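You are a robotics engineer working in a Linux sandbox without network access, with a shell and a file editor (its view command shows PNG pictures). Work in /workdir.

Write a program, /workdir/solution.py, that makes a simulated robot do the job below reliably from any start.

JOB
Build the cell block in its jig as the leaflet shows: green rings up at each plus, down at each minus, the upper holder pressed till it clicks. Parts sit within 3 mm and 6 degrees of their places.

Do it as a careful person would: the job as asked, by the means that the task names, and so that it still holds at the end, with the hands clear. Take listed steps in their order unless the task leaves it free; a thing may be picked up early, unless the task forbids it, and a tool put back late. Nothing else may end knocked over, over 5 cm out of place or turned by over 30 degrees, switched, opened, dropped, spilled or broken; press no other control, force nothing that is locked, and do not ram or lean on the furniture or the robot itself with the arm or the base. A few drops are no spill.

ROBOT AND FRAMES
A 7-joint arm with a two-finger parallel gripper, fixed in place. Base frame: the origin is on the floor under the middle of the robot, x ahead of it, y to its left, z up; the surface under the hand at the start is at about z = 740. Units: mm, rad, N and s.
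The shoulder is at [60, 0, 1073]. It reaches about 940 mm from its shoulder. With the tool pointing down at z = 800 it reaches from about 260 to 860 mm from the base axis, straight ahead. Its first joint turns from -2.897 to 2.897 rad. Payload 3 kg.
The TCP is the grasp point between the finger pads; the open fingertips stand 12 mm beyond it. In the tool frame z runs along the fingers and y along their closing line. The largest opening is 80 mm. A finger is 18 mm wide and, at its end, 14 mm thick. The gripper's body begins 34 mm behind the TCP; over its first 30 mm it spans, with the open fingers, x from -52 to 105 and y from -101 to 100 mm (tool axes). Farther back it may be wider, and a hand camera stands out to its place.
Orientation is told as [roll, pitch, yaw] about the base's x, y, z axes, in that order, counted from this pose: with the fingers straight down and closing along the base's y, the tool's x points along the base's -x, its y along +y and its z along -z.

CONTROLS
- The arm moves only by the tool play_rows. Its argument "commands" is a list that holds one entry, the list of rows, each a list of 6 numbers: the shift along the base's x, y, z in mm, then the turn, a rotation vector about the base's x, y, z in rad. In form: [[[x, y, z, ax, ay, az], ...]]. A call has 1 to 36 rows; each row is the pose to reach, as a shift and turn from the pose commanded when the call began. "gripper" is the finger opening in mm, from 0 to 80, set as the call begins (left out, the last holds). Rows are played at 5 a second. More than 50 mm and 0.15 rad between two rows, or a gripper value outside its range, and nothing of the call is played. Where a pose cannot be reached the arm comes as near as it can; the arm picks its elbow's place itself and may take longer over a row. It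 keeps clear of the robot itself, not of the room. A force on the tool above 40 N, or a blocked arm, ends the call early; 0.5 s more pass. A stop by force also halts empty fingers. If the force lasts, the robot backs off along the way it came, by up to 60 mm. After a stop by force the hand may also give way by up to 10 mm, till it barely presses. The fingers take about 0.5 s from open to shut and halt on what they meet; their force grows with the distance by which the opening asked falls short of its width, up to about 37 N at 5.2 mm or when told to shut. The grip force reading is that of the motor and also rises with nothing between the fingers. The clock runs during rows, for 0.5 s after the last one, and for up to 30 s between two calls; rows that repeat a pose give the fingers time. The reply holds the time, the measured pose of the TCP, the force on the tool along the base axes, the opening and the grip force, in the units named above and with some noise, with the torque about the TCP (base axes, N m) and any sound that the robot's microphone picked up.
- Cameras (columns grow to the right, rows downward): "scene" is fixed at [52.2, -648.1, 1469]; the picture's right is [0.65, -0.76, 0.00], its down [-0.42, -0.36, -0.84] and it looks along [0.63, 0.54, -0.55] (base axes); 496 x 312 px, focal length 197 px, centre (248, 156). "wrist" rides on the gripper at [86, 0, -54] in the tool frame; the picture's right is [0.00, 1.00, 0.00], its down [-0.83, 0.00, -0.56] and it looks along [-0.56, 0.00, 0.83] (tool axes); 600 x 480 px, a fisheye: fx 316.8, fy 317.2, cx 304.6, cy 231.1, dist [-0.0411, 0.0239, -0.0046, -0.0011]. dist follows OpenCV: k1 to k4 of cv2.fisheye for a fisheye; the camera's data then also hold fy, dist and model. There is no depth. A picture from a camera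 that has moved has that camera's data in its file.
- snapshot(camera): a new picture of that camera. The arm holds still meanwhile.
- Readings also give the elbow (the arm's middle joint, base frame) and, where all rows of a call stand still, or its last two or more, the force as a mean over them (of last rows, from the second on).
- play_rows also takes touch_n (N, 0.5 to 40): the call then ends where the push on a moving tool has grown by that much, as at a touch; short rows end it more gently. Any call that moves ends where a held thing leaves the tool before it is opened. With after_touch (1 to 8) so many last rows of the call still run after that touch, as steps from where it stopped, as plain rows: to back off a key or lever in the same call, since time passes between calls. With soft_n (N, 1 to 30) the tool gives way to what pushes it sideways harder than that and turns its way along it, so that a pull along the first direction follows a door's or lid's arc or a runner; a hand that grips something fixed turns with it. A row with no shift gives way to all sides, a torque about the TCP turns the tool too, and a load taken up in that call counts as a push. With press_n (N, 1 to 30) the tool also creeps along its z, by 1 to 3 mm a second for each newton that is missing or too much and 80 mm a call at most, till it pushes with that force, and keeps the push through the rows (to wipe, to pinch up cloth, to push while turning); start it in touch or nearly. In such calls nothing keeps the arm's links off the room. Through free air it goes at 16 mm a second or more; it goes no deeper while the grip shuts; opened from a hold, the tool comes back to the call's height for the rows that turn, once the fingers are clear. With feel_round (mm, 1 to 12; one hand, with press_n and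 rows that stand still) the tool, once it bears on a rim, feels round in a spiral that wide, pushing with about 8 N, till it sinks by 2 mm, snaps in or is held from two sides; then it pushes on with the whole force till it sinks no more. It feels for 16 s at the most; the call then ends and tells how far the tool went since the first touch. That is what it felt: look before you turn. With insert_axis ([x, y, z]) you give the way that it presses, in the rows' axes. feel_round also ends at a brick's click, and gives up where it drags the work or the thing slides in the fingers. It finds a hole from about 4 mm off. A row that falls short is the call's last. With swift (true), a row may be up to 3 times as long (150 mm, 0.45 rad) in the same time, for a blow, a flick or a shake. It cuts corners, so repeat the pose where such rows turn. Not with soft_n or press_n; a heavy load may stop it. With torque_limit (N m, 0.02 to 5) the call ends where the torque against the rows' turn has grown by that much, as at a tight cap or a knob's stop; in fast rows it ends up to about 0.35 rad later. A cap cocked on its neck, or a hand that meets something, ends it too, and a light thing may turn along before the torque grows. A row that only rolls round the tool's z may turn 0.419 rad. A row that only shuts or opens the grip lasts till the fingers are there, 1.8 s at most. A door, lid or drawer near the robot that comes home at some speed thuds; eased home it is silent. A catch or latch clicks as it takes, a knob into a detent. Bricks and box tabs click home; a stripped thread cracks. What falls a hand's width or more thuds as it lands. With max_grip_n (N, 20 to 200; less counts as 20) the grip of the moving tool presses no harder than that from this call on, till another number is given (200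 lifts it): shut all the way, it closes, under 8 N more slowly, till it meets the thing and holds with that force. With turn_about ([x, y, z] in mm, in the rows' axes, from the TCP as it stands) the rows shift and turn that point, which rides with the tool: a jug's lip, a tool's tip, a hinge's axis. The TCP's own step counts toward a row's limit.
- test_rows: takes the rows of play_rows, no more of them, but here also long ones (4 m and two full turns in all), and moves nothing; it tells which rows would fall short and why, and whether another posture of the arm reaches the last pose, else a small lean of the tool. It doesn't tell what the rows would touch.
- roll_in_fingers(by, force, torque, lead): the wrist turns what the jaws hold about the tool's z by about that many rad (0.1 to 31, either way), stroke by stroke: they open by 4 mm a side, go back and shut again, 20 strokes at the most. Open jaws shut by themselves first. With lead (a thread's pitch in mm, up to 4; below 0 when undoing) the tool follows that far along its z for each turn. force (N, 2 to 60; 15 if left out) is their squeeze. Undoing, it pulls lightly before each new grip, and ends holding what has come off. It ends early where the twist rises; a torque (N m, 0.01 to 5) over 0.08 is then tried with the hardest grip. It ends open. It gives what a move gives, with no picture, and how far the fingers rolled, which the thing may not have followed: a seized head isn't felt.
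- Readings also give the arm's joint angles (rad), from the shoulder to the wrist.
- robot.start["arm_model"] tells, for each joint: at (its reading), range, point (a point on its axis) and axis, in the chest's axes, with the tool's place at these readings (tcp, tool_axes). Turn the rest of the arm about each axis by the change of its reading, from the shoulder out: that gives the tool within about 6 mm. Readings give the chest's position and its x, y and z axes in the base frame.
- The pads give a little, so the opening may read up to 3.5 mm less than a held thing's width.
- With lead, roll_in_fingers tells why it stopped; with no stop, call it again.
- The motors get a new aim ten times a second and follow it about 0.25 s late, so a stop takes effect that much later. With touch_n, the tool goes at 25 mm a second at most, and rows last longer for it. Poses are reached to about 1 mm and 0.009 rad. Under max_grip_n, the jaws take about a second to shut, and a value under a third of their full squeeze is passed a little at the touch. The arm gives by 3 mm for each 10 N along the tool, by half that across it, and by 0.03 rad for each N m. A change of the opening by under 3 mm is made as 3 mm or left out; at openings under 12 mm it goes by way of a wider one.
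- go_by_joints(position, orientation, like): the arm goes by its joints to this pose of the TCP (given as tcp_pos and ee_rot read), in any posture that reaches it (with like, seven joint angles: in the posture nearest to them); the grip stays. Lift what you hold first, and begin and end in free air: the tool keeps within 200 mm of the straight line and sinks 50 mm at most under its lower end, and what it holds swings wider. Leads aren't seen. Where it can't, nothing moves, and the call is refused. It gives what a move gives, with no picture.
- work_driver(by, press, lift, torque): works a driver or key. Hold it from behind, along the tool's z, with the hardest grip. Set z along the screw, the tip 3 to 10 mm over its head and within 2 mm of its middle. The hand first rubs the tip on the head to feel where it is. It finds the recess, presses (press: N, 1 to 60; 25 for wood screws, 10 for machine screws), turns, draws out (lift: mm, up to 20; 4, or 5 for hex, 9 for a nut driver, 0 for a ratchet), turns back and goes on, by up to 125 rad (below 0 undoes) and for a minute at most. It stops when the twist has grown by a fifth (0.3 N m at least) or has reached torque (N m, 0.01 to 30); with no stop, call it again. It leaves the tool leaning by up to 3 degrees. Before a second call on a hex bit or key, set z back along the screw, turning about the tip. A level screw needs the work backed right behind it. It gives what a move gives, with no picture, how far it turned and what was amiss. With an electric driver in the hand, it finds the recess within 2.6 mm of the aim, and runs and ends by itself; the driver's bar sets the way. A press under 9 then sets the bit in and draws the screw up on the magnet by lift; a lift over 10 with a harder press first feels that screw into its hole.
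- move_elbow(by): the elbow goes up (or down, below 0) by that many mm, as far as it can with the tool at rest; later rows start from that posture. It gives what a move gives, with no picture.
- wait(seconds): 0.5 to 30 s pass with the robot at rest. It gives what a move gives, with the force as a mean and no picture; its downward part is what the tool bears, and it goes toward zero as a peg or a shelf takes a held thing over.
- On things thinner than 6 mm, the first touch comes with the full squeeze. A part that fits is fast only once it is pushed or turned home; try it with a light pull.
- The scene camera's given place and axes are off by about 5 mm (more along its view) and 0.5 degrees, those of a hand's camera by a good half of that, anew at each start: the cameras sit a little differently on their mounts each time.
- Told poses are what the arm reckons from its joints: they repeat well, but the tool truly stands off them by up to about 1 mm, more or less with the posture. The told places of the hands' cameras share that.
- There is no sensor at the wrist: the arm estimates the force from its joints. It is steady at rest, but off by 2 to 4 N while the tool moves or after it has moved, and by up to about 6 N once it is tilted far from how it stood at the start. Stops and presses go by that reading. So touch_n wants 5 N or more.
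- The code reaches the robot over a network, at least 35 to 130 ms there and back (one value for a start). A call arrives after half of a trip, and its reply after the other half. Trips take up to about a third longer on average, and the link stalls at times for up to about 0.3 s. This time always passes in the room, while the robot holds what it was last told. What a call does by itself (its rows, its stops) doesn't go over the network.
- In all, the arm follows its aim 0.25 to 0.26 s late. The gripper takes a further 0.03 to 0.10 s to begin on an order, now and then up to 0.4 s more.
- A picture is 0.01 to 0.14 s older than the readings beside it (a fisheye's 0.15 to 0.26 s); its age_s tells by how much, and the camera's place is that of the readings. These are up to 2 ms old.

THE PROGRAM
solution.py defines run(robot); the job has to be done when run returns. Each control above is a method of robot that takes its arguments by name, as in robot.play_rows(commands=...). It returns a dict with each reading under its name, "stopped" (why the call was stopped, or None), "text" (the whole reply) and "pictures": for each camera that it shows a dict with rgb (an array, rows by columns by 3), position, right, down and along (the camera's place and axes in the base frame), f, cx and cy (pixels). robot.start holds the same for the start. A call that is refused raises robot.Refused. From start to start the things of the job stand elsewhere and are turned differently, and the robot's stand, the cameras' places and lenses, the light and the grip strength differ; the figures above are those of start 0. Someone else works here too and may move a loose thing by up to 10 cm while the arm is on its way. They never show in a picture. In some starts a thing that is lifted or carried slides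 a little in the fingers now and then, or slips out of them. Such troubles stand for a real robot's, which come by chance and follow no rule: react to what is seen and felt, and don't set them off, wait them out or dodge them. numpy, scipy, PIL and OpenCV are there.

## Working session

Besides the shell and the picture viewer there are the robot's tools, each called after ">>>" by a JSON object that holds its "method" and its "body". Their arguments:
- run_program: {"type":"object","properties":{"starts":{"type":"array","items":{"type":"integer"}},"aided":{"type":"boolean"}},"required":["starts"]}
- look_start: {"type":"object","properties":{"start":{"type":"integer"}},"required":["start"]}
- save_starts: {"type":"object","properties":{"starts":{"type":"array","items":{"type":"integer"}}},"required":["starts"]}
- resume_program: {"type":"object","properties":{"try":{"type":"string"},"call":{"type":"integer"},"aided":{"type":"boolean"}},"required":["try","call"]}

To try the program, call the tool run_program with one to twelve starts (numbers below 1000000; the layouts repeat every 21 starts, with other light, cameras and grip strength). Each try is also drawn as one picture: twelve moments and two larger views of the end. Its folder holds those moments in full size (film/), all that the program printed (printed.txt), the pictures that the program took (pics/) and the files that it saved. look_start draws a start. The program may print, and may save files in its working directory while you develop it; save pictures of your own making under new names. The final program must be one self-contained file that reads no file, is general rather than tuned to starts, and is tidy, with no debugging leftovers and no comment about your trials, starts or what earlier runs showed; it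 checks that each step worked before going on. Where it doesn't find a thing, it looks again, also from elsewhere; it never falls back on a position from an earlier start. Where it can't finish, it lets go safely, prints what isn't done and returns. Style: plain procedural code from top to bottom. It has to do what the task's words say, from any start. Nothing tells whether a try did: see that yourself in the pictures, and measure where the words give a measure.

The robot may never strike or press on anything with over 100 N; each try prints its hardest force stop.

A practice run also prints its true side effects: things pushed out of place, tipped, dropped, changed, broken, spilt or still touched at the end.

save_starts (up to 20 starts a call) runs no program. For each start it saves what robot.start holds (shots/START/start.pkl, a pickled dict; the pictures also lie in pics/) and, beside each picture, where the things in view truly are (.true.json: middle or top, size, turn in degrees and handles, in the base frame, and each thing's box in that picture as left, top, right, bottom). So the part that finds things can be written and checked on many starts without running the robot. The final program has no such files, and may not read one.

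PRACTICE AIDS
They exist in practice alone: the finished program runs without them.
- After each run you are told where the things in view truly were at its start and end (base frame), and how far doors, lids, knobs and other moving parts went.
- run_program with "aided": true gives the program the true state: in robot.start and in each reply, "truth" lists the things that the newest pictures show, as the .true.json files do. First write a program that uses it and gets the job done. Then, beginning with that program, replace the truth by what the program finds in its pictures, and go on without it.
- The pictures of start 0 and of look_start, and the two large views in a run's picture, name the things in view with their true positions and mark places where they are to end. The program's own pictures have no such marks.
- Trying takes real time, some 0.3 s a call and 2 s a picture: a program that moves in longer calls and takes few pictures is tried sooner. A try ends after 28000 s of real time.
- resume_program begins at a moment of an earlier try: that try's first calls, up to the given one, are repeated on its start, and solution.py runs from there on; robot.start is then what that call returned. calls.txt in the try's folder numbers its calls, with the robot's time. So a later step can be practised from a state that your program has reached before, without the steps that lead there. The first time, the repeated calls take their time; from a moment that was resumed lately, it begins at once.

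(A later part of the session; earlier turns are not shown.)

>>> {"method": "run_program", "body": {"starts": [160,161,162,163,164,165,166,167,168,169,170,171]}}

```text
start 160: the program ran to its end; ended at 1116 s after 580 calls; force stops 0; side effects: none; picture: runs/083_start160/film.png
truly, at the start (base frame, mm): black lower holder middle [753.0, 192.0, 776.0], turned 137.0 degrees; green sensing board middle [582.0, 568.0, 781.0], turned -15.0 degrees; banded cell middle [833.0, -191.0, 775.0], turned 150.0 degrees; banded cell middle [669.0, -203.0, 781.0], turned -24.0 degrees; banded cell middle [717.0, -247.0, 781.0], turned 117.0 degrees; banded cell middle [671.0, -249.0, 781.0], turned 70.0 degrees; banded cell middle [763.0, -141.0, 775.0], turned -11.0 degrees; banded cell middle [637.0, 318.0, 775.0], turned 84.0 degrees; banded cell middle [667.0, -157.0, 781.0], turned -118.0 degrees; banded cell middle [738.0, 332.0, 781.0], turned -170.0 degrees; banded cell middle [811.0, 392.0, 775.0], turned 56.0 degrees; banded cell middle [655.0, 474.0, 750.0], turned 47.0 degrees; banded cell middle [694.0, 380.0, 781.0], turned 49.0 degrees; banded cell middle [742.0, 424.0, 781.0], turned 2.0 degrees; tabbed nickel plate middle [813.0, 22.0, 750.0], turned -73.0 degrees; tabbed nickel plate middle [575.0, -274.0, 750.0], turned 110.0 degrees
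truly, at the end (base frame, mm): black lower holder middle [595.0, 99.0, 786.0], turned 90.0 degrees; banded cell middle [577.0, 136.0, 787.0], turned -140.0 degrees; banded cell middle [577.0, 87.0, 787.0], turned 174.0 degrees; banded cell middle [577.0, 161.0, 787.0], turned 54.0 degrees; banded cell middle [577.0, 38.0, 787.0], turned -11.0 degrees; banded cell middle [612.0, 38.0, 787.0], turned 78.0 degrees; tabbed nickel plate middle [595.0, 50.0, 835.0], turned 90.0 degrees; tabbed nickel plate middle [595.0, 148.0, 835.0], turned -90.0 degrees; tabbed nickel plate middle [595.0, 99.0, 835.0], turned 90.0 degrees; blue upper holder middle [595.0, 99.0, 821.0], turned 90.0 degrees; yellow cell caddy middle [692.0, -202.0, 752.0], turned -87.0 degrees; leaflet middle [977.0, 38.0, 873.0], turned -85.0 degrees; yellow cell caddy middle [717.0, 379.0, 752.0], turned -93.0 degrees
The cell block is built.

start 161: the program ran to its end; ended at 1053 s after 544 calls; force stops 0; side effects: none; picture: runs/083_start161/film.png
truly, at the start (base frame, mm): black lower holder middle [746.0, 259.0, 776.0], turned -86.0 degrees; green sensing board middle [701.0, 580.0, 781.0], turned 8.0 degrees; banded cell middle [786.0, -21.0, 775.0], turned 172.0 degrees; banded cell middle [517.0, -157.0, 775.0], turned 164.0 degrees; banded cell middle [732.0, -194.0, 781.0], turned 119.0 degrees; banded cell middle [686.0, -198.0, 781.0], turned 72.0 degrees; banded cell middle [787.0, 27.0, 775.0], turned -71.0 degrees; banded cell middle [626.0, 326.0, 775.0], turned -38.0 degrees; banded cell middle [678.0, -107.0, 781.0], turned -116.0 degrees; banded cell middle [745.0, 392.0, 781.0], turned 177.0 degrees; banded cell middle [757.0, 436.0, 781.0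], turned 83.0 degrees; banded cell middle [575.0, 372.0, 775.0], turned 25.0 degrees; banded cell middle [713.0, 448.0, 781.0], turned 36.0 degrees; banded cell middle [769.0, 480.0, 781.0], turned -11.0 degrees; tabbed nickel plate middle [458.0, 45.0, 750.0], turned 43.0 degrees; tabbed nickel plate middle [479.0, -365.0, 750.0], turned 32.0 degrees
truly, at the end (base frame, mm): black lower holder middle [595.0, 150.0, 786.0], turned -90.0 degrees; banded cell middle [578.0, 113.0, 787.0], turned 178.0 degrees; banded cell middle [578.0, 186.0, 787.0], turned 149.0 degrees; banded cell middle [578.0, 137.0, 787.0], turned -170.0 degrees; banded cell middle [578.0, 211.0, 787.0], turned -70.0 degrees; banded cell middle [578.0, 88.0, 787.0], turned -11.0 degrees; banded cell middle [613.0, 88.0, 787.0], turned -154.0 degrees; banded cell middle [578.0, 162.0, 787.0], turned -5.0 degrees; tabbed nickel plate middle [595.0, 101.0, 835.0], turned 90.0 degrees; tabbed nickel plate middle [595.0, 149.0, 835.0], turned 90.0 degrees; tabbed nickel plate middle [596.0, 198.0, 835.0], turned -90.0 degrees; blue upper holder middle [595.0, 150.0, 821.0], turned -90.0 degrees; yellow cell caddy middle [705.0, -150.0, 752.0], turned -85.0 degrees; leaflet middle [964.0, 167.0, 873.0], turned -87.0 degrees; yellow cell caddy middle [736.0, 442.0, 752.0], turned -105.0 degrees
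lower holder: the lower holder slipped out of the fingers
minus cell in the near row, column 4: the cell slipped out of the fingers
The cell block is built.

start 162: the program ran to its end; ended at 934 s after 487 calls; force stops 0; side effects: none; picture: runs/083_start162/film.png
truly, at the start (base frame, mm): black lower holder middle [727.0, -335.0, 776.0], turned 87.0 degrees; green sensing board middle [852.0, 22.0, 781.0], turned -76.0 degrees; banded cell middle [496.0, -630.0, 775.0], turned -149.0 degrees; banded cell middle [292.0, -501.0, 775.0], turned 42.0 degrees; banded cell middle [421.0, -604.0, 781.0], turned 71.0 degrees; banded cell middle [387.0, -573.0, 781.0], turned 24.0 degrees; banded cell middle [574.0, -507.0, 775.0], turned -107.0 degrees; banded cell middle [688.0, -184.0, 775.0], turned -79.0 degrees; banded cell middle [449.0, -506.0, 781.0], turned -164.0 degrees; banded cell middle [837.0, -259.0, 781.0], turned 147.0 degrees; banded cell middle [870.0, -226.0, 781.0], turned 53.0 degrees; banded cell middle [752.0, -57.0, 775.0], turned -156.0 degrees; banded cell middle [838.0, -193.0, 781.0], turned 6.0 degrees; banded cell middle [903.0, -194.0, 781.0], turned -41.0 degrees; tabbed nickel plate middle [372.0, -399.0, 750.0], turned 20.0 degrees; tabbed nickel plate middle [230.0, -579.0, 750.0], turned -36.0 degrees
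truly, at the end (base frame, mm): black lower holder middle [562.0, -278.0, 786.0], turned 45.0 degrees; banded cell middle [506.0, -310.0, 787.0], turned -80.0 degrees; banded cell middle [531.0, -334.0, 787.0], turned 35.0 degrees; tabbed nickel plate middle [528.0, -313.0, 835.0], turned 45.0 degrees; tabbed nickel plate middle [562.0, -278.0, 835.0], turned 45.0 degrees; tabbed nickel plate middle [597.0, -243.0, 835.0], turned 45.0 degrees; blue upper holder middle [562.0, -278.0, 821.0], turned 45.0 degrees; yellow cell caddy middle [435.0, -555.0, 752.0], turned -133.0 degrees; leaflet middle [837.0, -511.0, 873.0], turned -132.0 degrees; yellow cell caddy middle [854.0, -210.0, 752.0], turned -135.0 degrees
upper holder: the upper holder is not where it was
The cell block is built.

start 163: the program ran to its end; ended at 1173 s after 617 calls; force stops 0; side effects: none; picture: runs/083_start163/film.png
truly, at the start (base frame, mm): black lower holder middle [729.0, 205.0, 776.0], turned 70.0 degrees; green sensing board middle [719.0, 525.0, 781.0], turned 3.0 degrees; banded cell middle [846.0, -150.0, 775.0], turned -70.0 degrees; banded cell middle [540.0, -213.0, 775.0], turned 101.0 degrees; banded cell middle [711.0, -264.0, 781.0], turned 116.0 degrees; banded cell middle [665.0, -266.0, 781.0], turned 69.0 degrees; banded cell middle [779.0, -136.0, 775.0], turned 82.0 degrees; banded cell middle [623.0, 267.0, 775.0], turned 136.0 degrees; banded cell middle [662.0, -174.0, 781.0], turned -119.0 degrees; banded cell middle [739.0, 339.0, 781.0], turned -160.0 degrees; banded cell middle [807.0, 439.0, 775.0], turned 57.0 degrees; banded cell middle [553.0, 378.0, 775.0], turned -70.0 degrees; banded cell middle [688.0, 379.0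, 781.0], turned 59.0 degrees; banded cell middle [727.0, 430.0, 781.0], turned 12.0 degrees; tabbed nickel plate middle [651.0, -400.0, 750.0], turned -165.0 degrees; tabbed nickel plate middle [912.0, -197.0, 750.0], turned 85.0 degrees
truly, at the end (base frame, mm): black lower holder middle [595.0, 101.0, 786.0], turned 90.0 degrees; banded cell middle [578.0, 39.0, 787.0], turned -11.0 degrees; banded cell middle [613.0, 39.0, 787.0], turned 89.0 degrees; tabbed nickel plate middle [595.0, 150.0, 835.0], turned -90.0 degrees; tabbed nickel plate middle [595.0, 101.0, 835.0], turned 90.0 degrees; tabbed nickel plate middle [595.0, 52.0, 835.0], turned -90.0 degrees; blue upper holder middle [595.0, 101.0, 821.0], turned 90.0 degrees; yellow cell caddy middle [686.0, -219.0, 752.0], turned -88.0 degrees; leaflet middle [966.0, 150.0, 873.0], turned -93.0 degrees; yellow cell caddy middle [710.0, 382.0, 752.0], turned -82.0 degrees
lower holder: the lower holder is not where it was
The cell block is built.

start 164: the program ran to its end; ended at 2075 s after 1029 calls; force stops 1, the hardest at 40 N; side effects: none; picture: runs/083_start164/film.png
truly, at the start (base frame, mm): black lower holder middle [737.0, 318.0, 776.0], turned 138.0 degrees; green sensing board middle [666.0, 610.0, 781.0], turned -17.0 degrees; banded cell middle [869.0, -61.0, 775.0], turned 69.0 degrees; banded cell middle [658.0, -69.0, 781.0], turned -5.0 degrees; banded cell middle [718.0, -95.0, 781.0], turned 136.0 degrees; banded cell middle [675.0, -112.0, 781.0], turned 89.0 degrees; banded cell middle [739.0, 66.0, 775.0], turned -172.0 degrees; banded cell middle [465.0, 353.0, 775.0], turned -129.0 degrees; banded cell middle [641.0, -26.0, 781.0],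 turned -99.0 degrees; banded cell middle [754.0, 434.0, 781.0], turned -166.0 degrees; banded cell middle [752.0, 479.0, 781.0], turned 100.0 degrees; banded cell middle [486.0, 405.0, 775.0], turned -20.0 degrees; banded cell middle [706.0, 478.0, 781.0], turned 53.0 degrees; banded cell middle [750.0, 525.0, 781.0], turned 6.0 degrees; tabbed nickel plate middle [678.0, -353.0, 750.0], turned -19.0 degrees; tabbed nickel plate middle [828.0, 71.0, 750.0], turned -120.0 degrees
truly, at the end (base frame, mm): black lower holder middle [595.0, 199.0, 786.0], turned 90.0 degrees; banded cell middle [577.0, 236.0, 787.0], turned 169.0 degrees; banded cell middle [577.0, 187.0, 787.0], turned 119.0 degrees; banded cell middle [577.0, 163.0, 787.0], turned 95.0 degrees; banded cell middle [577.0, 212.0, 787.0], turned 11.0 degrees; banded cell middle [577.0, 138.0, 787.0], turned -11.0 degrees; banded cell middle [577.0, 261.0, 787.0], turned -65.0 degrees; banded cell middle [612.0, 138.0, 787.0], turned 79.0 degrees; tabbed nickel plate middle [595.0, 150.0, 835.0], turned -90.0 degrees; tabbed nickel plate middle [594.0, 248.0, 835.0], turned -90.0 degrees; tabbed nickel plate middle [595.0, 199.0, 835.0], turned -90.0 degrees; blue upper holder middle [595.0, 199.0, 821.0], turned 90.0 degrees; yellow cell caddy middle [680.0, -61.0, 752.0], turned -68.0 degrees; yellow cell caddy middle [729.0, 479.0, 752.0], turned -88.0 degrees; leaflet middle [998.0, 290.0, 873.0], turned -87.0 degrees
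plus cell in the far row, column 5: the cell slipped out of the fingers
plus cell in the near row, column 3: the cell slipped out of the fingers
board: the board slipped out of the fingers
board: the board could not be gripped and has been dragged into the open
board: the board could not be put down
upper holder: the upper holder slipped out of the fingers
nickel plate 2: the plate slipped out of the fingers
nickel plate 2: the plate is not where it was
nickel plate 3: the plate slipped out of the fingers
nickel plate 3: the plate slipped out of the fingers
The cell block is built.

start 165: the program ran to its end; ended at 1048 s after 572 calls; force stops 0; side effects: none; picture: runs/083_start165/film.png
truly, at the start (base frame, mm): black lower holder middle [772.0, 252.0, 776.0], turned -145.0 degrees; green sensing board middle [670.0, 610.0, 781.0], turned 8.0 degrees; banded cell middle [732.0, -118.0, 781.0], turned 19.0 degrees; banded cell middle [537.0, -177.0, 775.0], turned 124.0 degrees; banded cell middle [731.0, -164.0, 781.0], turned 113.0 degrees; banded cell middle [685.0, -164.0, 781.0], turned 66.0 degrees; banded cell middle [874.0, -103.0, 775.0], turned 67.0 degrees; banded cell middle [695.0, 375.0, 781.0], turned 150.0 degrees; banded cell middle [686.0, -72.0, 781.0], turned -122.0 degrees; banded cell middle [741.0, 379.0, 781.0], turned -163.0 degrees; banded cell middle [828.0, 405.0, 775.0], turned 63.0 degrees; banded cell middle [600.0, 525.0, 775.0], turned 160.0 degrees; banded cell middle [691.0, 420.0, 781.0], turned 56.0 degrees; banded cell middle [733.0, 470.0, 781.0], turned 9.0 degrees; tabbed nickel plate middle [813.0, -37.0, 750.0], turned 94.0 degrees; tabbed nickel plate middle [606.0, -379.0, 750.0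], turned 68.0 degrees
truly, at the end (base frame, mm): black lower holder middle [595.0, 150.0, 786.0], turned 90.0 degrees; banded cell middle [577.0, 88.0, 787.0], turned -33.0 degrees; banded cell middle [612.0, 88.0, 787.0], turned 85.0 degrees; tabbed nickel plate middle [595.0, 100.0, 835.0], turned 90.0 degrees; tabbed nickel plate middle [595.0, 199.0, 835.0], turned 90.0 degrees; tabbed nickel plate middle [595.0, 149.0, 835.0], turned 90.0 degrees; blue upper holder middle [594.0, 150.0, 821.0], turned -90.0 degrees; yellow cell caddy middle [709.0, -118.0, 752.0], turned -91.0 degrees; leaflet middle [989.0, 172.0, 873.0], turned -95.0 degrees; yellow cell caddy middle [714.0, 422.0, 752.0], turned -85.0 degrees
nickel plate 1: the plate slipped out of the fingers
The cell block is built.

start 166: the program ran to its end; ended at 972 s after 532 calls; force stops 0; side effects: none; picture: runs/083_start166/film.png
truly, at the start (base frame, mm): black lower holder middle [749.0, 208.0, 776.0], turned -77.0 degrees; green sensing board middle [708.0, 545.0, 781.0], turned -13.0 degrees; banded cell middle [865.0, -184.0, 775.0], turned 21.0 degrees; banded cell middle [664.0, -212.0, 781.0], turned -20.0 degrees; banded cell middle [716.0, -252.0, 781.0], turned 121.0 degrees; banded cell middle [670.0, -258.0, 781.0], turned 74.0 degrees; banded cell middle [704.0, -161.0, 781.0], turned -67.0 degrees; banded cell middle [509.0, 179.0, 775.0], turned 52.0 degrees; banded cell middle [658.0, -167.0, 781.0], turned -114.0 degrees; banded cell middle [720.0, 356.0, 781.0], turned -167.0 degrees; banded cell middle [814.0, 341.0, 775.0], turned 172.0 degrees; banded cell middle [591.0, 372.0, 775.0], turned 121.0 degrees; banded cell middle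 [673.0, 401.0, 781.0], turned 52.0 degrees; tabbed nickel plate middle [859.0, -75.0, 750.0], turned -1.0 degrees; tabbed nickel plate middle [620.0, -409.0, 750.0], turned -38.0 degrees; tabbed nickel plate middle [464.0, -189.0, 750.0], turned -67.0 degrees
truly, at the end (base frame, mm): black lower holder middle [595.0, 99.0, 786.0], turned -90.0 degrees; banded cell middle [577.0, 38.0, 787.0], turned -12.0 degrees; banded cell middle [612.0, 38.0, 787.0], turned 78.0 degrees; tabbed nickel plate middle [595.0, 148.0, 835.0], turned 90.0 degrees; tabbed nickel plate middle [595.0, 100.0, 835.0], turned 90.0 degrees; tabbed nickel plate middle [594.0, 50.0, 835.0], turned 90.0 degrees; blue upper holder middle [594.0, 99.0, 821.0], turned -90.0 degrees; yellow cell caddy middle [687.0, -209.0, 752.0], turned -83.0 degrees; leaflet middle [994.0, 201.0, 873.0], turned -77.0 degrees; yellow cell caddy middle [696.0, 401.0, 752.0], turned -89.0 degrees
The cell block is built.

start 167: the program ran to its end; ended at 1033 s after 526 calls; force stops 0; side effects: none; picture: runs/083_start167/film.png
truly, at the start (base frame, mm): black lower holder middle [755.0, 213.0, 776.0], turned 120.0 degrees; green sensing board middle [663.0, 568.0, 781.0], turned -31.0 degrees; banded cell middle [697.0, -180.0, 781.0], turned 51.0 degrees; banded cell middle [499.0, -146.0, 775.0], turned -65.0 degrees; banded cell middle [721.0, -219.0, 781.0], turned 145.0 degrees; banded cell middle [682.0, -243.0, 781.0], turned 98.0 degrees; banded cell middle [633.0, -99.0, 750.0], turned -142.0 degrees; banded cell middle [583.0, 257.0, 775.0], turned 22.0 degrees; banded cell middle [634.0, -164.0, 781.0], turned -90.0 degrees; banded cell middle [756.0,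 341.0, 781.0], turned 171.0 degrees; banded cell middle [773.0, 384.0, 781.0], turned 77.0 degrees; banded cell middle [641.0, 434.0, 775.0], turned -156.0 degrees; banded cell middle [730.0, 401.0, 781.0], turned 30.0 degrees; banded cell middle [789.0, 427.0, 781.0], turned -17.0 degrees; tabbed nickel plate middle [812.0, -155.0, 750.0], turned 62.0 degrees; tabbed nickel plate middle [695.0, -354.0, 750.0], turned 64.0 degrees
truly, at the end (base frame, mm): black lower holder middle [594.0, 99.0, 786.0], turned 90.0 degrees; banded cell middle [577.0, 38.0, 787.0], turned 11.0 degrees; banded cell middle [612.0, 38.0, 787.0], turned -162.0 degrees; tabbed nickel plate middle [594.0, 149.0, 835.0], turned 90.0 degrees; tabbed nickel plate middle [594.0, 99.0, 835.0], turned 90.0 degrees; tabbed nickel plate middle [593.0, 51.0, 835.0], turned -90.0 degrees; blue upper holder middle [594.0, 99.0, 821.0], turned -90.0 degrees; yellow cell caddy middle [678.0, -192.0, 752.0], turned -59.0 degrees; leaflet middle [974.0, 203.0, 873.0], turned -95.0 degrees; yellow cell caddy middle [751.0, 393.0, 752.0], turned -111.0 degrees
The cell block is built.

start 168: the program ran to its end; ended at 880 s after 482 calls; force stops 0; side effects: none; picture: runs/083_start168/film.png
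truly, at the start (base frame, mm): black lower holder middle [749.0, 282.0, 776.0], turned 16.0 degrees; green sensing board middle [703.0, 608.0, 781.0], turned -15.0 degrees; banded cell middle [726.0, -148.0, 781.0], turned 20.0 degrees; banded cell middle [644.0, -8.0, 775.0], turned 143.0 degrees; banded cell middle [726.0, -194.0, 781.0], turned 114.0 degrees; banded cell middle [680.0, -194.0, 781.0], turned 67.0 degrees; banded cell middle [833.0, 10.0, 775.0], turned -86.0 degrees; banded cell middle [572.0, 315.0, 775.0], turned -113.0 degrees; banded cell middle [680.0, -102.0, 781.0], turned -121.0 degrees; banded cell middle [789.0, 387.0, 781.0], turned -152.0 degrees; banded cell middle [776.0, 431.0, 781.0], turned 114.0 degrees; banded cell middle [654.0, 520.0, 775.0], turned -4.0 degrees; banded cell middle [732.0, 418.0, 781.0], turned 67.0 degrees; banded cell middle [763.0, 475.0, 781.0], turned 20.0 degrees; tabbed nickel plate middle [602.0, -401.0, 750.0], turned -99.0 degrees; tabbed nickel plate middle [547.0, -166.0, 750.0], turned 130.0 degrees
truly, at the end (base frame, mm): black lower holder middle [595.0, 151.0, 786.0], turned -90.0 degrees; banded cell middle [579.0, 89.0, 788.0], turned -12.0 degrees; banded cell middle [614.0, 89.0, 788.0], turned 98.0 degrees; tabbed nickel plate middle [596.0, 200.0, 835.0], turned -89.0 degrees; tabbed nickel plate middle [597.0, 102.0, 835.0], turned -90.0 degrees; tabbed nickel plate middle [597.0, 151.0, 835.0], turned 90.0 degrees; blue upper holder middle [597.0, 151.0, 821.0], turned 90.0 degrees; yellow cell caddy middle [703.0, -148.0, 752.0], turned -90.0 degrees; leaflet middle [996.0, 148.0, 873.0], turned -100.0 degrees; yellow cell caddy middle [754.0, 425.0, 752.0], turned -74.0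 degrees
The cell block is built.

start 169: the program ran to its end; ended at 1045 s after 520 calls; force stops 0; side effects: none; picture: runs/083_start169/film.png
truly, at the start (base frame, mm): black lower holder middle [731.0, 200.0, 776.0], turned -85.0 degrees; green sensing board middle [556.0, 574.0, 781.0], turned 15.0 degrees; banded cell middle [931.0, -108.0, 775.0], turned 36.0 degrees; banded cell middle [722.0, -215.0, 781.0], turned -13.0 degrees; banded cell middle [778.0, -249.0, 781.0], turned 128.0 degrees; banded cell middle [733.0, -260.0, 781.0], turned 81.0 degrees; banded cell middle [802.0, -103.0, 775.0], turned 37.0 degrees; banded cell middle [582.0, 285.0, 775.0], turned 17.0 degrees; banded cell middle [712.0, -170.0, 781.0], turned -107.0 degrees; banded cell middle [725.0, 333.0, 781.0], turned -166.0 degrees; banded cell middle [698.0, 485.0, 775.0], turned 104.0 degrees; banded cell middle [502.0, 427.0, 775.0], turned -50.0 degrees; banded cell middle [677.0, 377.0, 781.0], turned 53.0 degrees; banded cell middle [721.0, 425.0, 781.0], turned 6.0 degrees; tabbed nickel plate middle [472.0, -247.0, 750.0], turned 132.0 degrees; tabbed nickel plate middle [540.0, -350.0, 750.0], turned 101.0 degrees
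truly, at the end (base frame, mm): black lower holder middle [594.0, 100.0, 786.0], turned -90.0 degrees; banded cell middle [577.0, 38.0, 787.0], turned -5.0 degrees; banded cell middle [612.0, 39.0, 787.0], turned -135.0 degrees; banded cell middle [576.0, 161.0, 787.0], turned -78.0 degrees; tabbed nickel plate middle [594.0, 51.0, 835.0], turned -90.0 degrees; tabbed nickel plate middle [594.0, 149.0, 835.0], turned -90.0 degrees; tabbed nickel plate middle [594.0, 100.0, 835.0], turned -90.0 degrees; blue upper holder middle [594.0, 100.0, 821.0], turned -90.0 degrees; leaflet middle [944.0, 162.0, 873.0], turned -102.0 degrees; yellow cell caddy middle [745.0, -209.0, 752.0], turned -76.0 degrees; yellow cell caddy middle [700.0, 378.0, 752.0], turned -88.0 degrees
plus cell in the near row, column 1: the cell slipped out of the fingers
upper holder: the upper holder slipped out of the fingers
The cell block is built.

start 170: the program ran to its end; ended at 958 s after 505 calls; force stops 0; side effects: none; picture: runs/083_start170/film.png
truly, at the start (base frame, mm): black lower holder middle [742.0, 299.0, 776.0], turned -94.0 degrees; green sensing board middle [705.0, 633.0, 781.0], turned -20.0 degrees; banded cell middle [843.0, -115.0, 775.0], turned 11.0 degrees; banded cell middle [687.0, -78.0, 781.0], turned -46.0 degrees; banded cell middle [716.0, -136.0, 781.0], turned 95.0 degrees; banded cell middle [672.0, -122.0, 781.0], turned 48.0 degrees; banded cell middle [835.0, -4.0, 775.0], turned -128.0 degrees; banded cell middle [614.0, 395.0, 775.0], turned -128.0 degrees; banded cell middle [702.0, -35.0, 781.0], turned -140.0 degrees; banded cell middle [723.0, 440.0, 781.0], turned 165.0 degrees; banded cell middle [744.0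, 482.0, 781.0], turned 71.0 degrees; banded cell middle [524.0, 450.0, 775.0], turned 76.0 degrees; banded cell middle [703.0, 502.0, 781.0], turned 24.0 degrees; banded cell middle [764.0, 523.0, 781.0], turned -23.0 degrees; tabbed nickel plate middle [506.0, -279.0, 750.0], turned 73.0 degrees; tabbed nickel plate middle [504.0, -140.0, 750.0], turned -86.0 degrees
truly, at the end (base frame, mm): black lower holder middle [596.0, 201.0, 786.0], turned -90.0 degrees; banded cell middle [578.0, 164.0, 787.0], turned -47.0 degrees; banded cell middle [578.0, 238.0, 787.0], turned -162.0 degrees; banded cell middle [578.0, 139.0, 787.0], turned 152.0 degrees; banded cell middle [578.0, 262.0, 787.0], turned -160.0 degrees; banded cell middle [578.0, 188.0, 787.0], turned -51.0 degrees; banded cell middle [613.0, 139.0, 787.0], turned -166.0 degrees; banded cell middle [578.0, 213.0, 787.0], turned 32.0 degrees; tabbed nickel plate middle [596.0, 201.0, 835.0], turned 90.0 degrees; tabbed nickel plate middle [596.0, 152.0, 835.0], turned -90.0 degrees; tabbed nickel plate middle [596.0, 250.0, 835.0], turned -90.0 degrees; blue upper holder middle [595.0, 201.0, 821.0], turned 90.0 degrees; yellow cell caddy middle [709.0, -86.0, 752.0], turned -109.0 degrees; yellow cell caddy middle [723.0, 492.0, 752.0], turned -117.0 degrees; leaflet middle [1008.0, 194.0, 873.0], turned -95.0 degrees
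The cell block is built.

start 171: the program ran to its end; ended at 1012 s after 550 calls; force stops 0; side effects: none; picture: runs/083_start171/film.png
truly, at the start (base frame, mm): black lower holder middle [786.0, 199.0, 776.0], turned 131.0 degrees; green sensing board middle [599.0, 552.0, 781.0], turned 5.0 degrees; banded cell middle [909.0, -185.0, 775.0], turned 98.0 degrees; banded cell middle [706.0, -186.0, 781.0], turned -22.0 degrees; banded cell middle [756.0, -228.0, 781.0], turned 119.0 degrees; banded cell middle [710.0, -232.0, 781.0], turned 72.0 degrees; banded cell middle [879.0, -138.0, 775.0], turned -72.0 degrees; banded cell middle [584.0, 270.0, 775.0], turned 74.0 degrees; banded cell middle [702.0, -140.0, 781.0], turned -116.0 degrees; banded cell middle [737.0, 326.0, 781.0], turned -173.0 degrees; banded cell middle [741.0, 372.0, 781.0], turned 93.0 degrees; banded cell middle [551.0, 360.0, 775.0], turned 63.0 degrees; banded cell middle [695.0, 376.0, 781.0], turned 46.0 degrees; banded cell middle [744.0, 418.0, 781.0], turned -1.0 degrees; tabbed nickel plate middle [721.0, -325.0, 750.0], turned 66.0 degrees; tabbed nickel plate middle [580.0, -240.0, 750.0], turned -25.0 degrees
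truly, at the end (base frame, mm): black lower holder middle [645.0, 99.0, 786.0], turned 90.0 degrees; banded cell middle [627.0, 38.0, 788.0], turned -11.0 degrees; banded cell middle [662.0, 38.0, 788.0], turned 76.0 degrees; tabbed nickel plate middle [646.0, 148.0, 835.0], turned 89.0 degrees; tabbed nickel plate middle [645.0, 99.0, 835.0], turned 89.0 degrees; tabbed nickel plate middle [645.0, 50.0, 835.0], turned 89.0 degrees; blue upper holder middle [645.0, 99.0, 821.0], turned -91.0 degrees; yellow cell caddy middle [730.0, -184.0, 752.0], turned -85.0 degrees; yellow cell caddy middle [718.0, 374.0, 752.0], turned -94.0 degrees
The cell block is built.
```

```bash
cd /workdir; cmp solution.py dev/final_083.py && echo same; cat dev/polar_check.py; python dev/polar_check.py 083; python dev/offs.py 083
```

```text
same
import sys
exec(open('/workdir/dev/fin.py').read())
runs=sorted(os.path.basename(d) for d in glob.glob(f'runs/{sys.argv[1]}_start*'))
tiles=[]
for run in runs:
    S.pop('gain',None)
    setup(run); J=S['jig']['pose']; best=None
    for n in nums(run)[20:]:
        p=json.load(open(f'runs/{run}/pics/{n:03d}_wrist.json'))
        c=move(inv(J),p['position'])
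        mid=np.r_[J[:2,3],TABLE+82]
        if abs(np.linalg.norm(np.array(p['position'])-mid)-170)<5 and abs(abs(c[0])-72)<8 and abs(c[1])<8:
            v=view(run,n)
            pts=move(J,[(u,w,76) for u in np.linspace(-70,70,30) for w in np.linspace(-28,28,12)])
            if colour_share([v],pts,BLUE)<0.12: best=n
            else: break
    v=view(run,best); rgb=pic(run,best)['rgb']
    xs,ys=np.meshgrid(np.arange(-90,90,0.45),np.arange(36,-64,-0.45))
    z=np.where(ys<-36,0,73.7)
    px=project(move(inv(camera_of(v))@J,np.dstack([xs,ys,z]))).astype(np.float32)
    im=cv2.remap(rgb,px,None,cv2.INTER_CUBIC)[...,::-1].copy()
    cv2.putText(im,f'{run} #{best}',(3,12),0,.42,(0,255,255),1); tiles.append(im)
while len(tiles)%3: tiles.append(tiles[0]*0)
cv2.imwrite('dev/a.png',np.vstack([np.hstack(tiles[i:i+3]) for i in range(0,len(tiles),3)]))
marks [1. 0. 1. 0. 1. 0.]
marks [1. 0. 1. 0. 1. 0.]
marks [1. 0. 1. 0. 1. 0.]
marks [1. 0. 1. 0. 1. 0.]
marks [1. 0. 1. 0. 1. 0.]
marks [1. 0. 1. 0. 1. 0.]
marks [1. 0. 1. 0. 1. 0.]
marks [1. 0. 1. 0. 1. 0.]
marks [1. 0. 1. 0. 1. 0.]
marks [1. 0. 1. 0. 1. 0.]
marks [1. 0. 1. 0. 1. 0.]
marks [1. 0. 1. 0. 1. 0.]
083_start160 cells [ 0.4 -0.5] | upper [ 0.1 -0.2] yaw 0.3 tilt [ 0. -0.] | jig [ 0.3 -0. ] | [-0.8 -0.1](0.8) | [0.1 0.1](0.9) | [0.1 0.1](0.0)
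083_start161 cells [0.3 0.8] | upper [-0.1  0.3] yaw -0.3 tilt [-0.  0.] | jig [0.3 0.3] | [-1.   1.2](0.8) | [-0.2  0.4](1.0) | [-0.1  0.1](0.0)
083_start162 cells [-0.8 -0.6] | upper [-1.4 -0.8] yaw -0.1 tilt [ 0. -0.] | jig [0.2 0.3] | [-2.1 -0.9](0.9) | [-1.3 -0.4](0.9) | [-1.4 -0.8](0.0)
083_start163 cells [-1.   0.3] | upper [-1.3  0.1] yaw -0.0 tilt [ 0. -0.] | jig [0.3 0.3] | [-2.   0.1](0.9) | [-1.2  0. ](0.9) | [-1.3  0.1](0.0)
083_start164 cells [ 0.5 -0.2] | upper [0.  0.1] yaw 0.2 tilt [ 0. -0.] | jig [0.8 0.2] | [ 0.  -0.1](0.0) | [0.  0.1](0.0) | [0.5 0. ](0.9)
083_start165 cells [ 0.1 -0.1] | upper [-0.  -0.2] yaw 0.1 tilt [-0.  0.] | jig [0.3 0.1] | [-1.1  0.3](0.9) | [-0.1  0.2](0.9) | [-0.  -0.1](0.0)
083_start166 cells [ 0.5 -0.7] | upper [ 0.4 -0.6] yaw -0.1 tilt [-0. -0.] | jig [0.4 0.3] | [ 0.4 -0.6](0.0) | [-0.   0.1](0.9) | [ 0.4 -0.6](0.0)
083_start167 cells [ 0.3 -0.4] | upper [ 0.3 -0.7] yaw 0.0 tilt [-0. -0.] | jig [0.  0.3] | [-0.8 -1.2](0.9) | [ 0.1 -1.2](0.9) | [ 0.3 -0.7](0.0)
083_start168 cells [-0.9  0.3] | upper [-1.2  1.8] yaw 0.4 tilt [-0. -0.] | jig [0.  0.1] | [-2.2  1. ](0.9) | [-1.2  2.4](0.9) | [-1.2  2.1](0.0)
083_start169 cells [-0.4 -0.7] | upper [-0.5 -0.5] yaw 0.3 tilt [0. 0.] | jig [0.4 0.2] | [-1.4 -0.8](0.9) | [-0.5 -0.7](0.9) | [-0.5 -0.3](0.0)
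083_start170 cells [-0.8  0.6] | upper [-0.9  0.2] yaw 0.2 tilt [ 0. -0.] | jig [-0.2  0.4] | [-1.9  0.7](0.9) | [-1.1  0.9](0.9) | [-0.9  0.4](0.0)
083_start171 cells [0.4 0.7] | upper [-0.1 -0.1] yaw -0.7 tilt [0. 0.] | jig [ 0.1 -0.1] | [-0.9  1. ](0.9) | [-0.2  0.4](0.9) | [-0.1 -0.7](0.0)
```

View /workdir/dev/a.png

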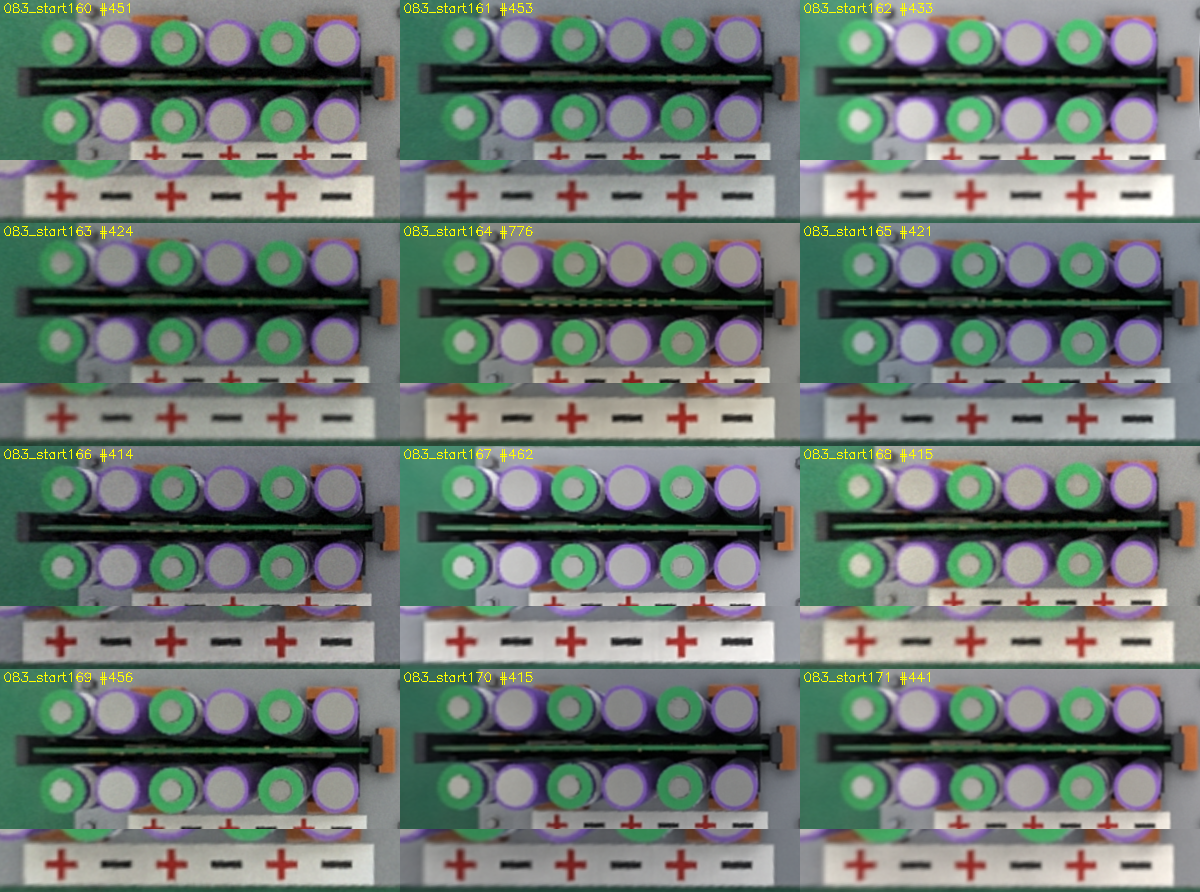

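View /workdir/runs/083_start164/film.png

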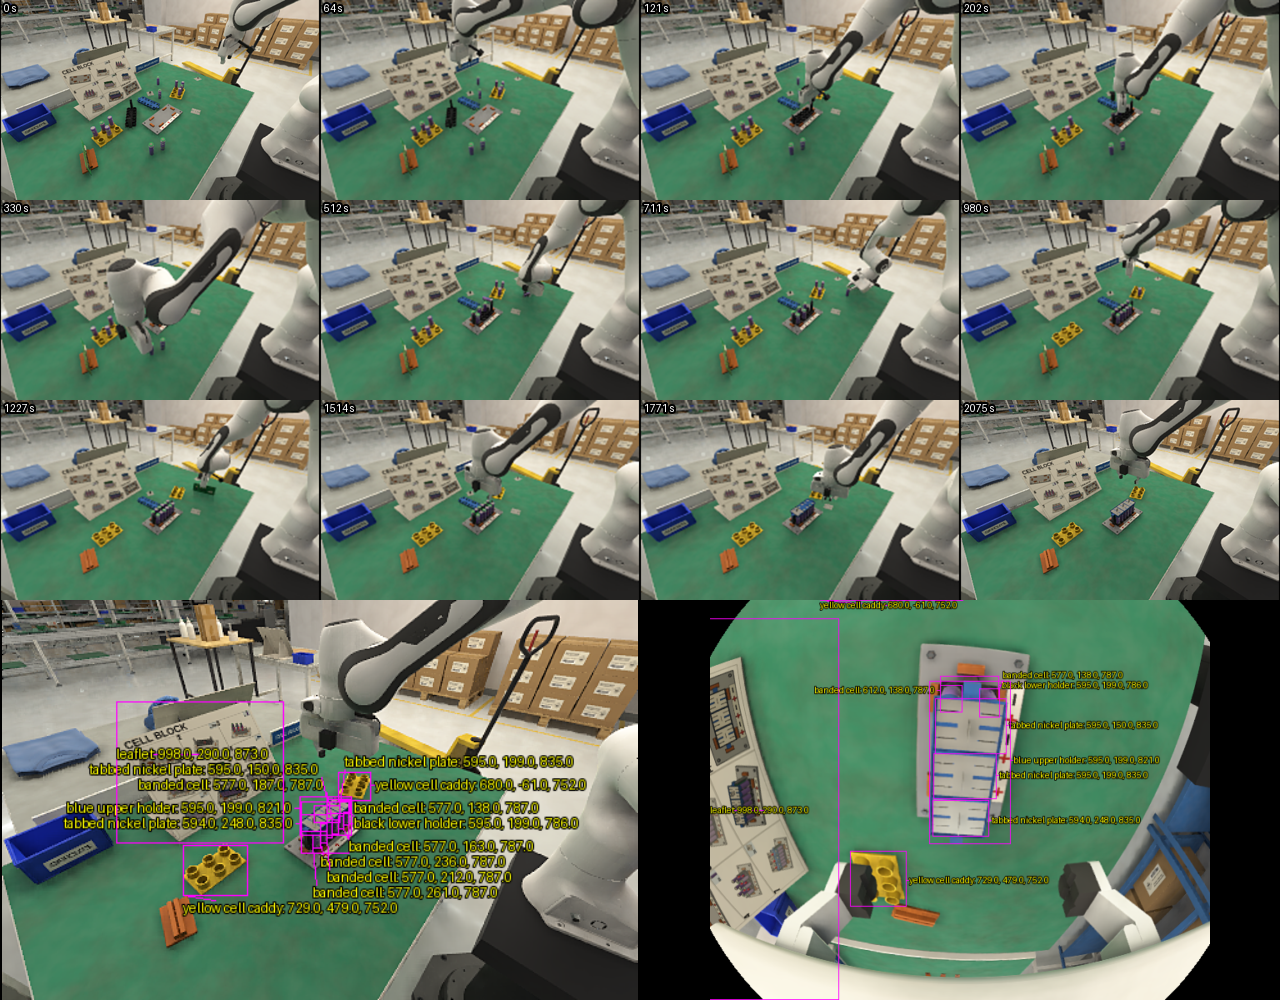

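```bash
cd /workdir; python -m py_compile solution.py && echo compiles; wc -l solution.py; grep -n -i "debug\|checkpoint\|pickle\|open(\|truth\|imwrite\|imread\|trial\|start [0-9]\|earlier run\|TODO" solution.py; echo ---; grep -n "^import\|^from\|print(" solution.py; echo ---; grep -n "#" solution.py | grep -v -- "-----" | cut -c1-150; echo ---; grep -c "slipped" runs/083_start*/printed.txt; sed -n 1,3p runs/083_start164/calls.txt; grep -v "play_rows$\|snapshot$" runs/083_start164/calls.txt | head
```

```text
compiles
1854 solution.py
826:    """By random trials, the pose near a point in which a part's body keeps to its colour and ends where that ends."""
1303:    trials = [(0, 0, [0.2, 1, 0, 0.6, 0.2, 0.6], 0.0), (0, 0, [0.4, 1, 2, 0.6, 5, 0.6], 0.06)]
1304:    trials += [(slide, swing, [0.4, 1, 3, 0.6, 5, 0.6], 0.12)
1307:    for slide, swing, spread, penalty in trials:
1534:def drag_into_the_open(item):
1567:        drag_into_the_open(item)
1649:        drag_into_the_open(item)
---
5:from itertools import product
7:import cv2
8:import numpy as np
9:from scipy.ndimage import gaussian_filter1d, maximum_filter, uniform_filter1d
10:from scipy.spatial import cKDTree
11:from scipy.spatial.transform import Rotation
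1755:        print('The upper holder has not clicked; it is taken off and set on again.')
1836:            print(f'{name}: {trouble}')
1848:        print('The cell block is built.')
1850:        print(f'Stopped: {trouble}. Not done:', '; '.join(step[0] for step in steps) or 'click of the upper holder')
1854:        print(f'The hand could not be cleared: {trouble}')
---
17:# What the program knows: the robot, its last reading, the pose last commanded,
18:# the correction of the camera's mount, and the things on the bench.
104:# Colour classes, one bit each, so that they can be joined with |.
230:# The block's frame has x along its rows and y away from the jig's strip of marks.
231:# A cell's z points to its plus end.
261:# Each part as a mere line or sheet: its colour, the height of its middle, and its half sizes.
430:# How things look from above: the level to look at, the turns to try, and patches of colour.
480:# The least heights of the hand, and of what it holds, on their way across the bench.
868:    # With so much grey about, a plate has to match well, and on the block to lie about level.
916:    # The block's place is left out, and for the grey plates all of the grey jig.
942:    # In its stand the board shows little of itself; unless it lies somewhere, a faint match will do.
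948:    # Wherever the colour of a missing part is not accounted for, the hand takes a closer look.
1059:    # The grips are worked out on a level copy at the origin; they hold for the thing however it lies.
1079:        # By its raised edge, and gently, since its lowest edge is pressed on the mat as the fingers swing it round.
1157:            # The fingers would slide off its slope, so they come down behind it and push it along.
1195:# For each kind, heights over its seat: where it hovers for a last look, and where it may first touch.
1198:# Where a thing is tried, off its seat as seen: toward the camera, which judges that way worst, and across it.
1321:    # The upper holder hides all but one end of the block and the jig, which does not tell how they are turned.
1378:    # Feeling round would swing a cell that is held by its very end, and with a plate it would drag the block.
1414:            # The play of the layers adds up, so the upper ones keep toward the middle of the jig.
1487:        # A standing cell cannot be laid flat, but from this slant it falls over.
1490:        # On its side the holder leans on its posts; it rights itself once it is most of the way up.
1493:        # Likewise a plate that is held by an edge falls on its face.
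1637:    # A cell that stands the other way up is turned over only if it is not needed as it is.
1678:            # The holder follows the fingers, and these drift away from the robot as the arm presses.
---
runs/083_start160/printed.txt:0
runs/083_start161/printed.txt:2
runs/083_start162/printed.txt:0
runs/083_start163/printed.txt:0
runs/083_start164/printed.txt:7
runs/083_start165/printed.txt:1
runs/083_start166/printed.txt:0
runs/083_start167/printed.txt:0
runs/083_start168/printed.txt:0
runs/083_start169/printed.txt:2
runs/083_start170/printed.txt:0
runs/083_start171/printed.txt:0
1 15.0 s play_rows
2 15.2 s snapshot
3 19.8 s play_rows
12 41.8 s go_by_joints
221 459.6 s go_by_joints
955 1949.0 s go_by_joints
```

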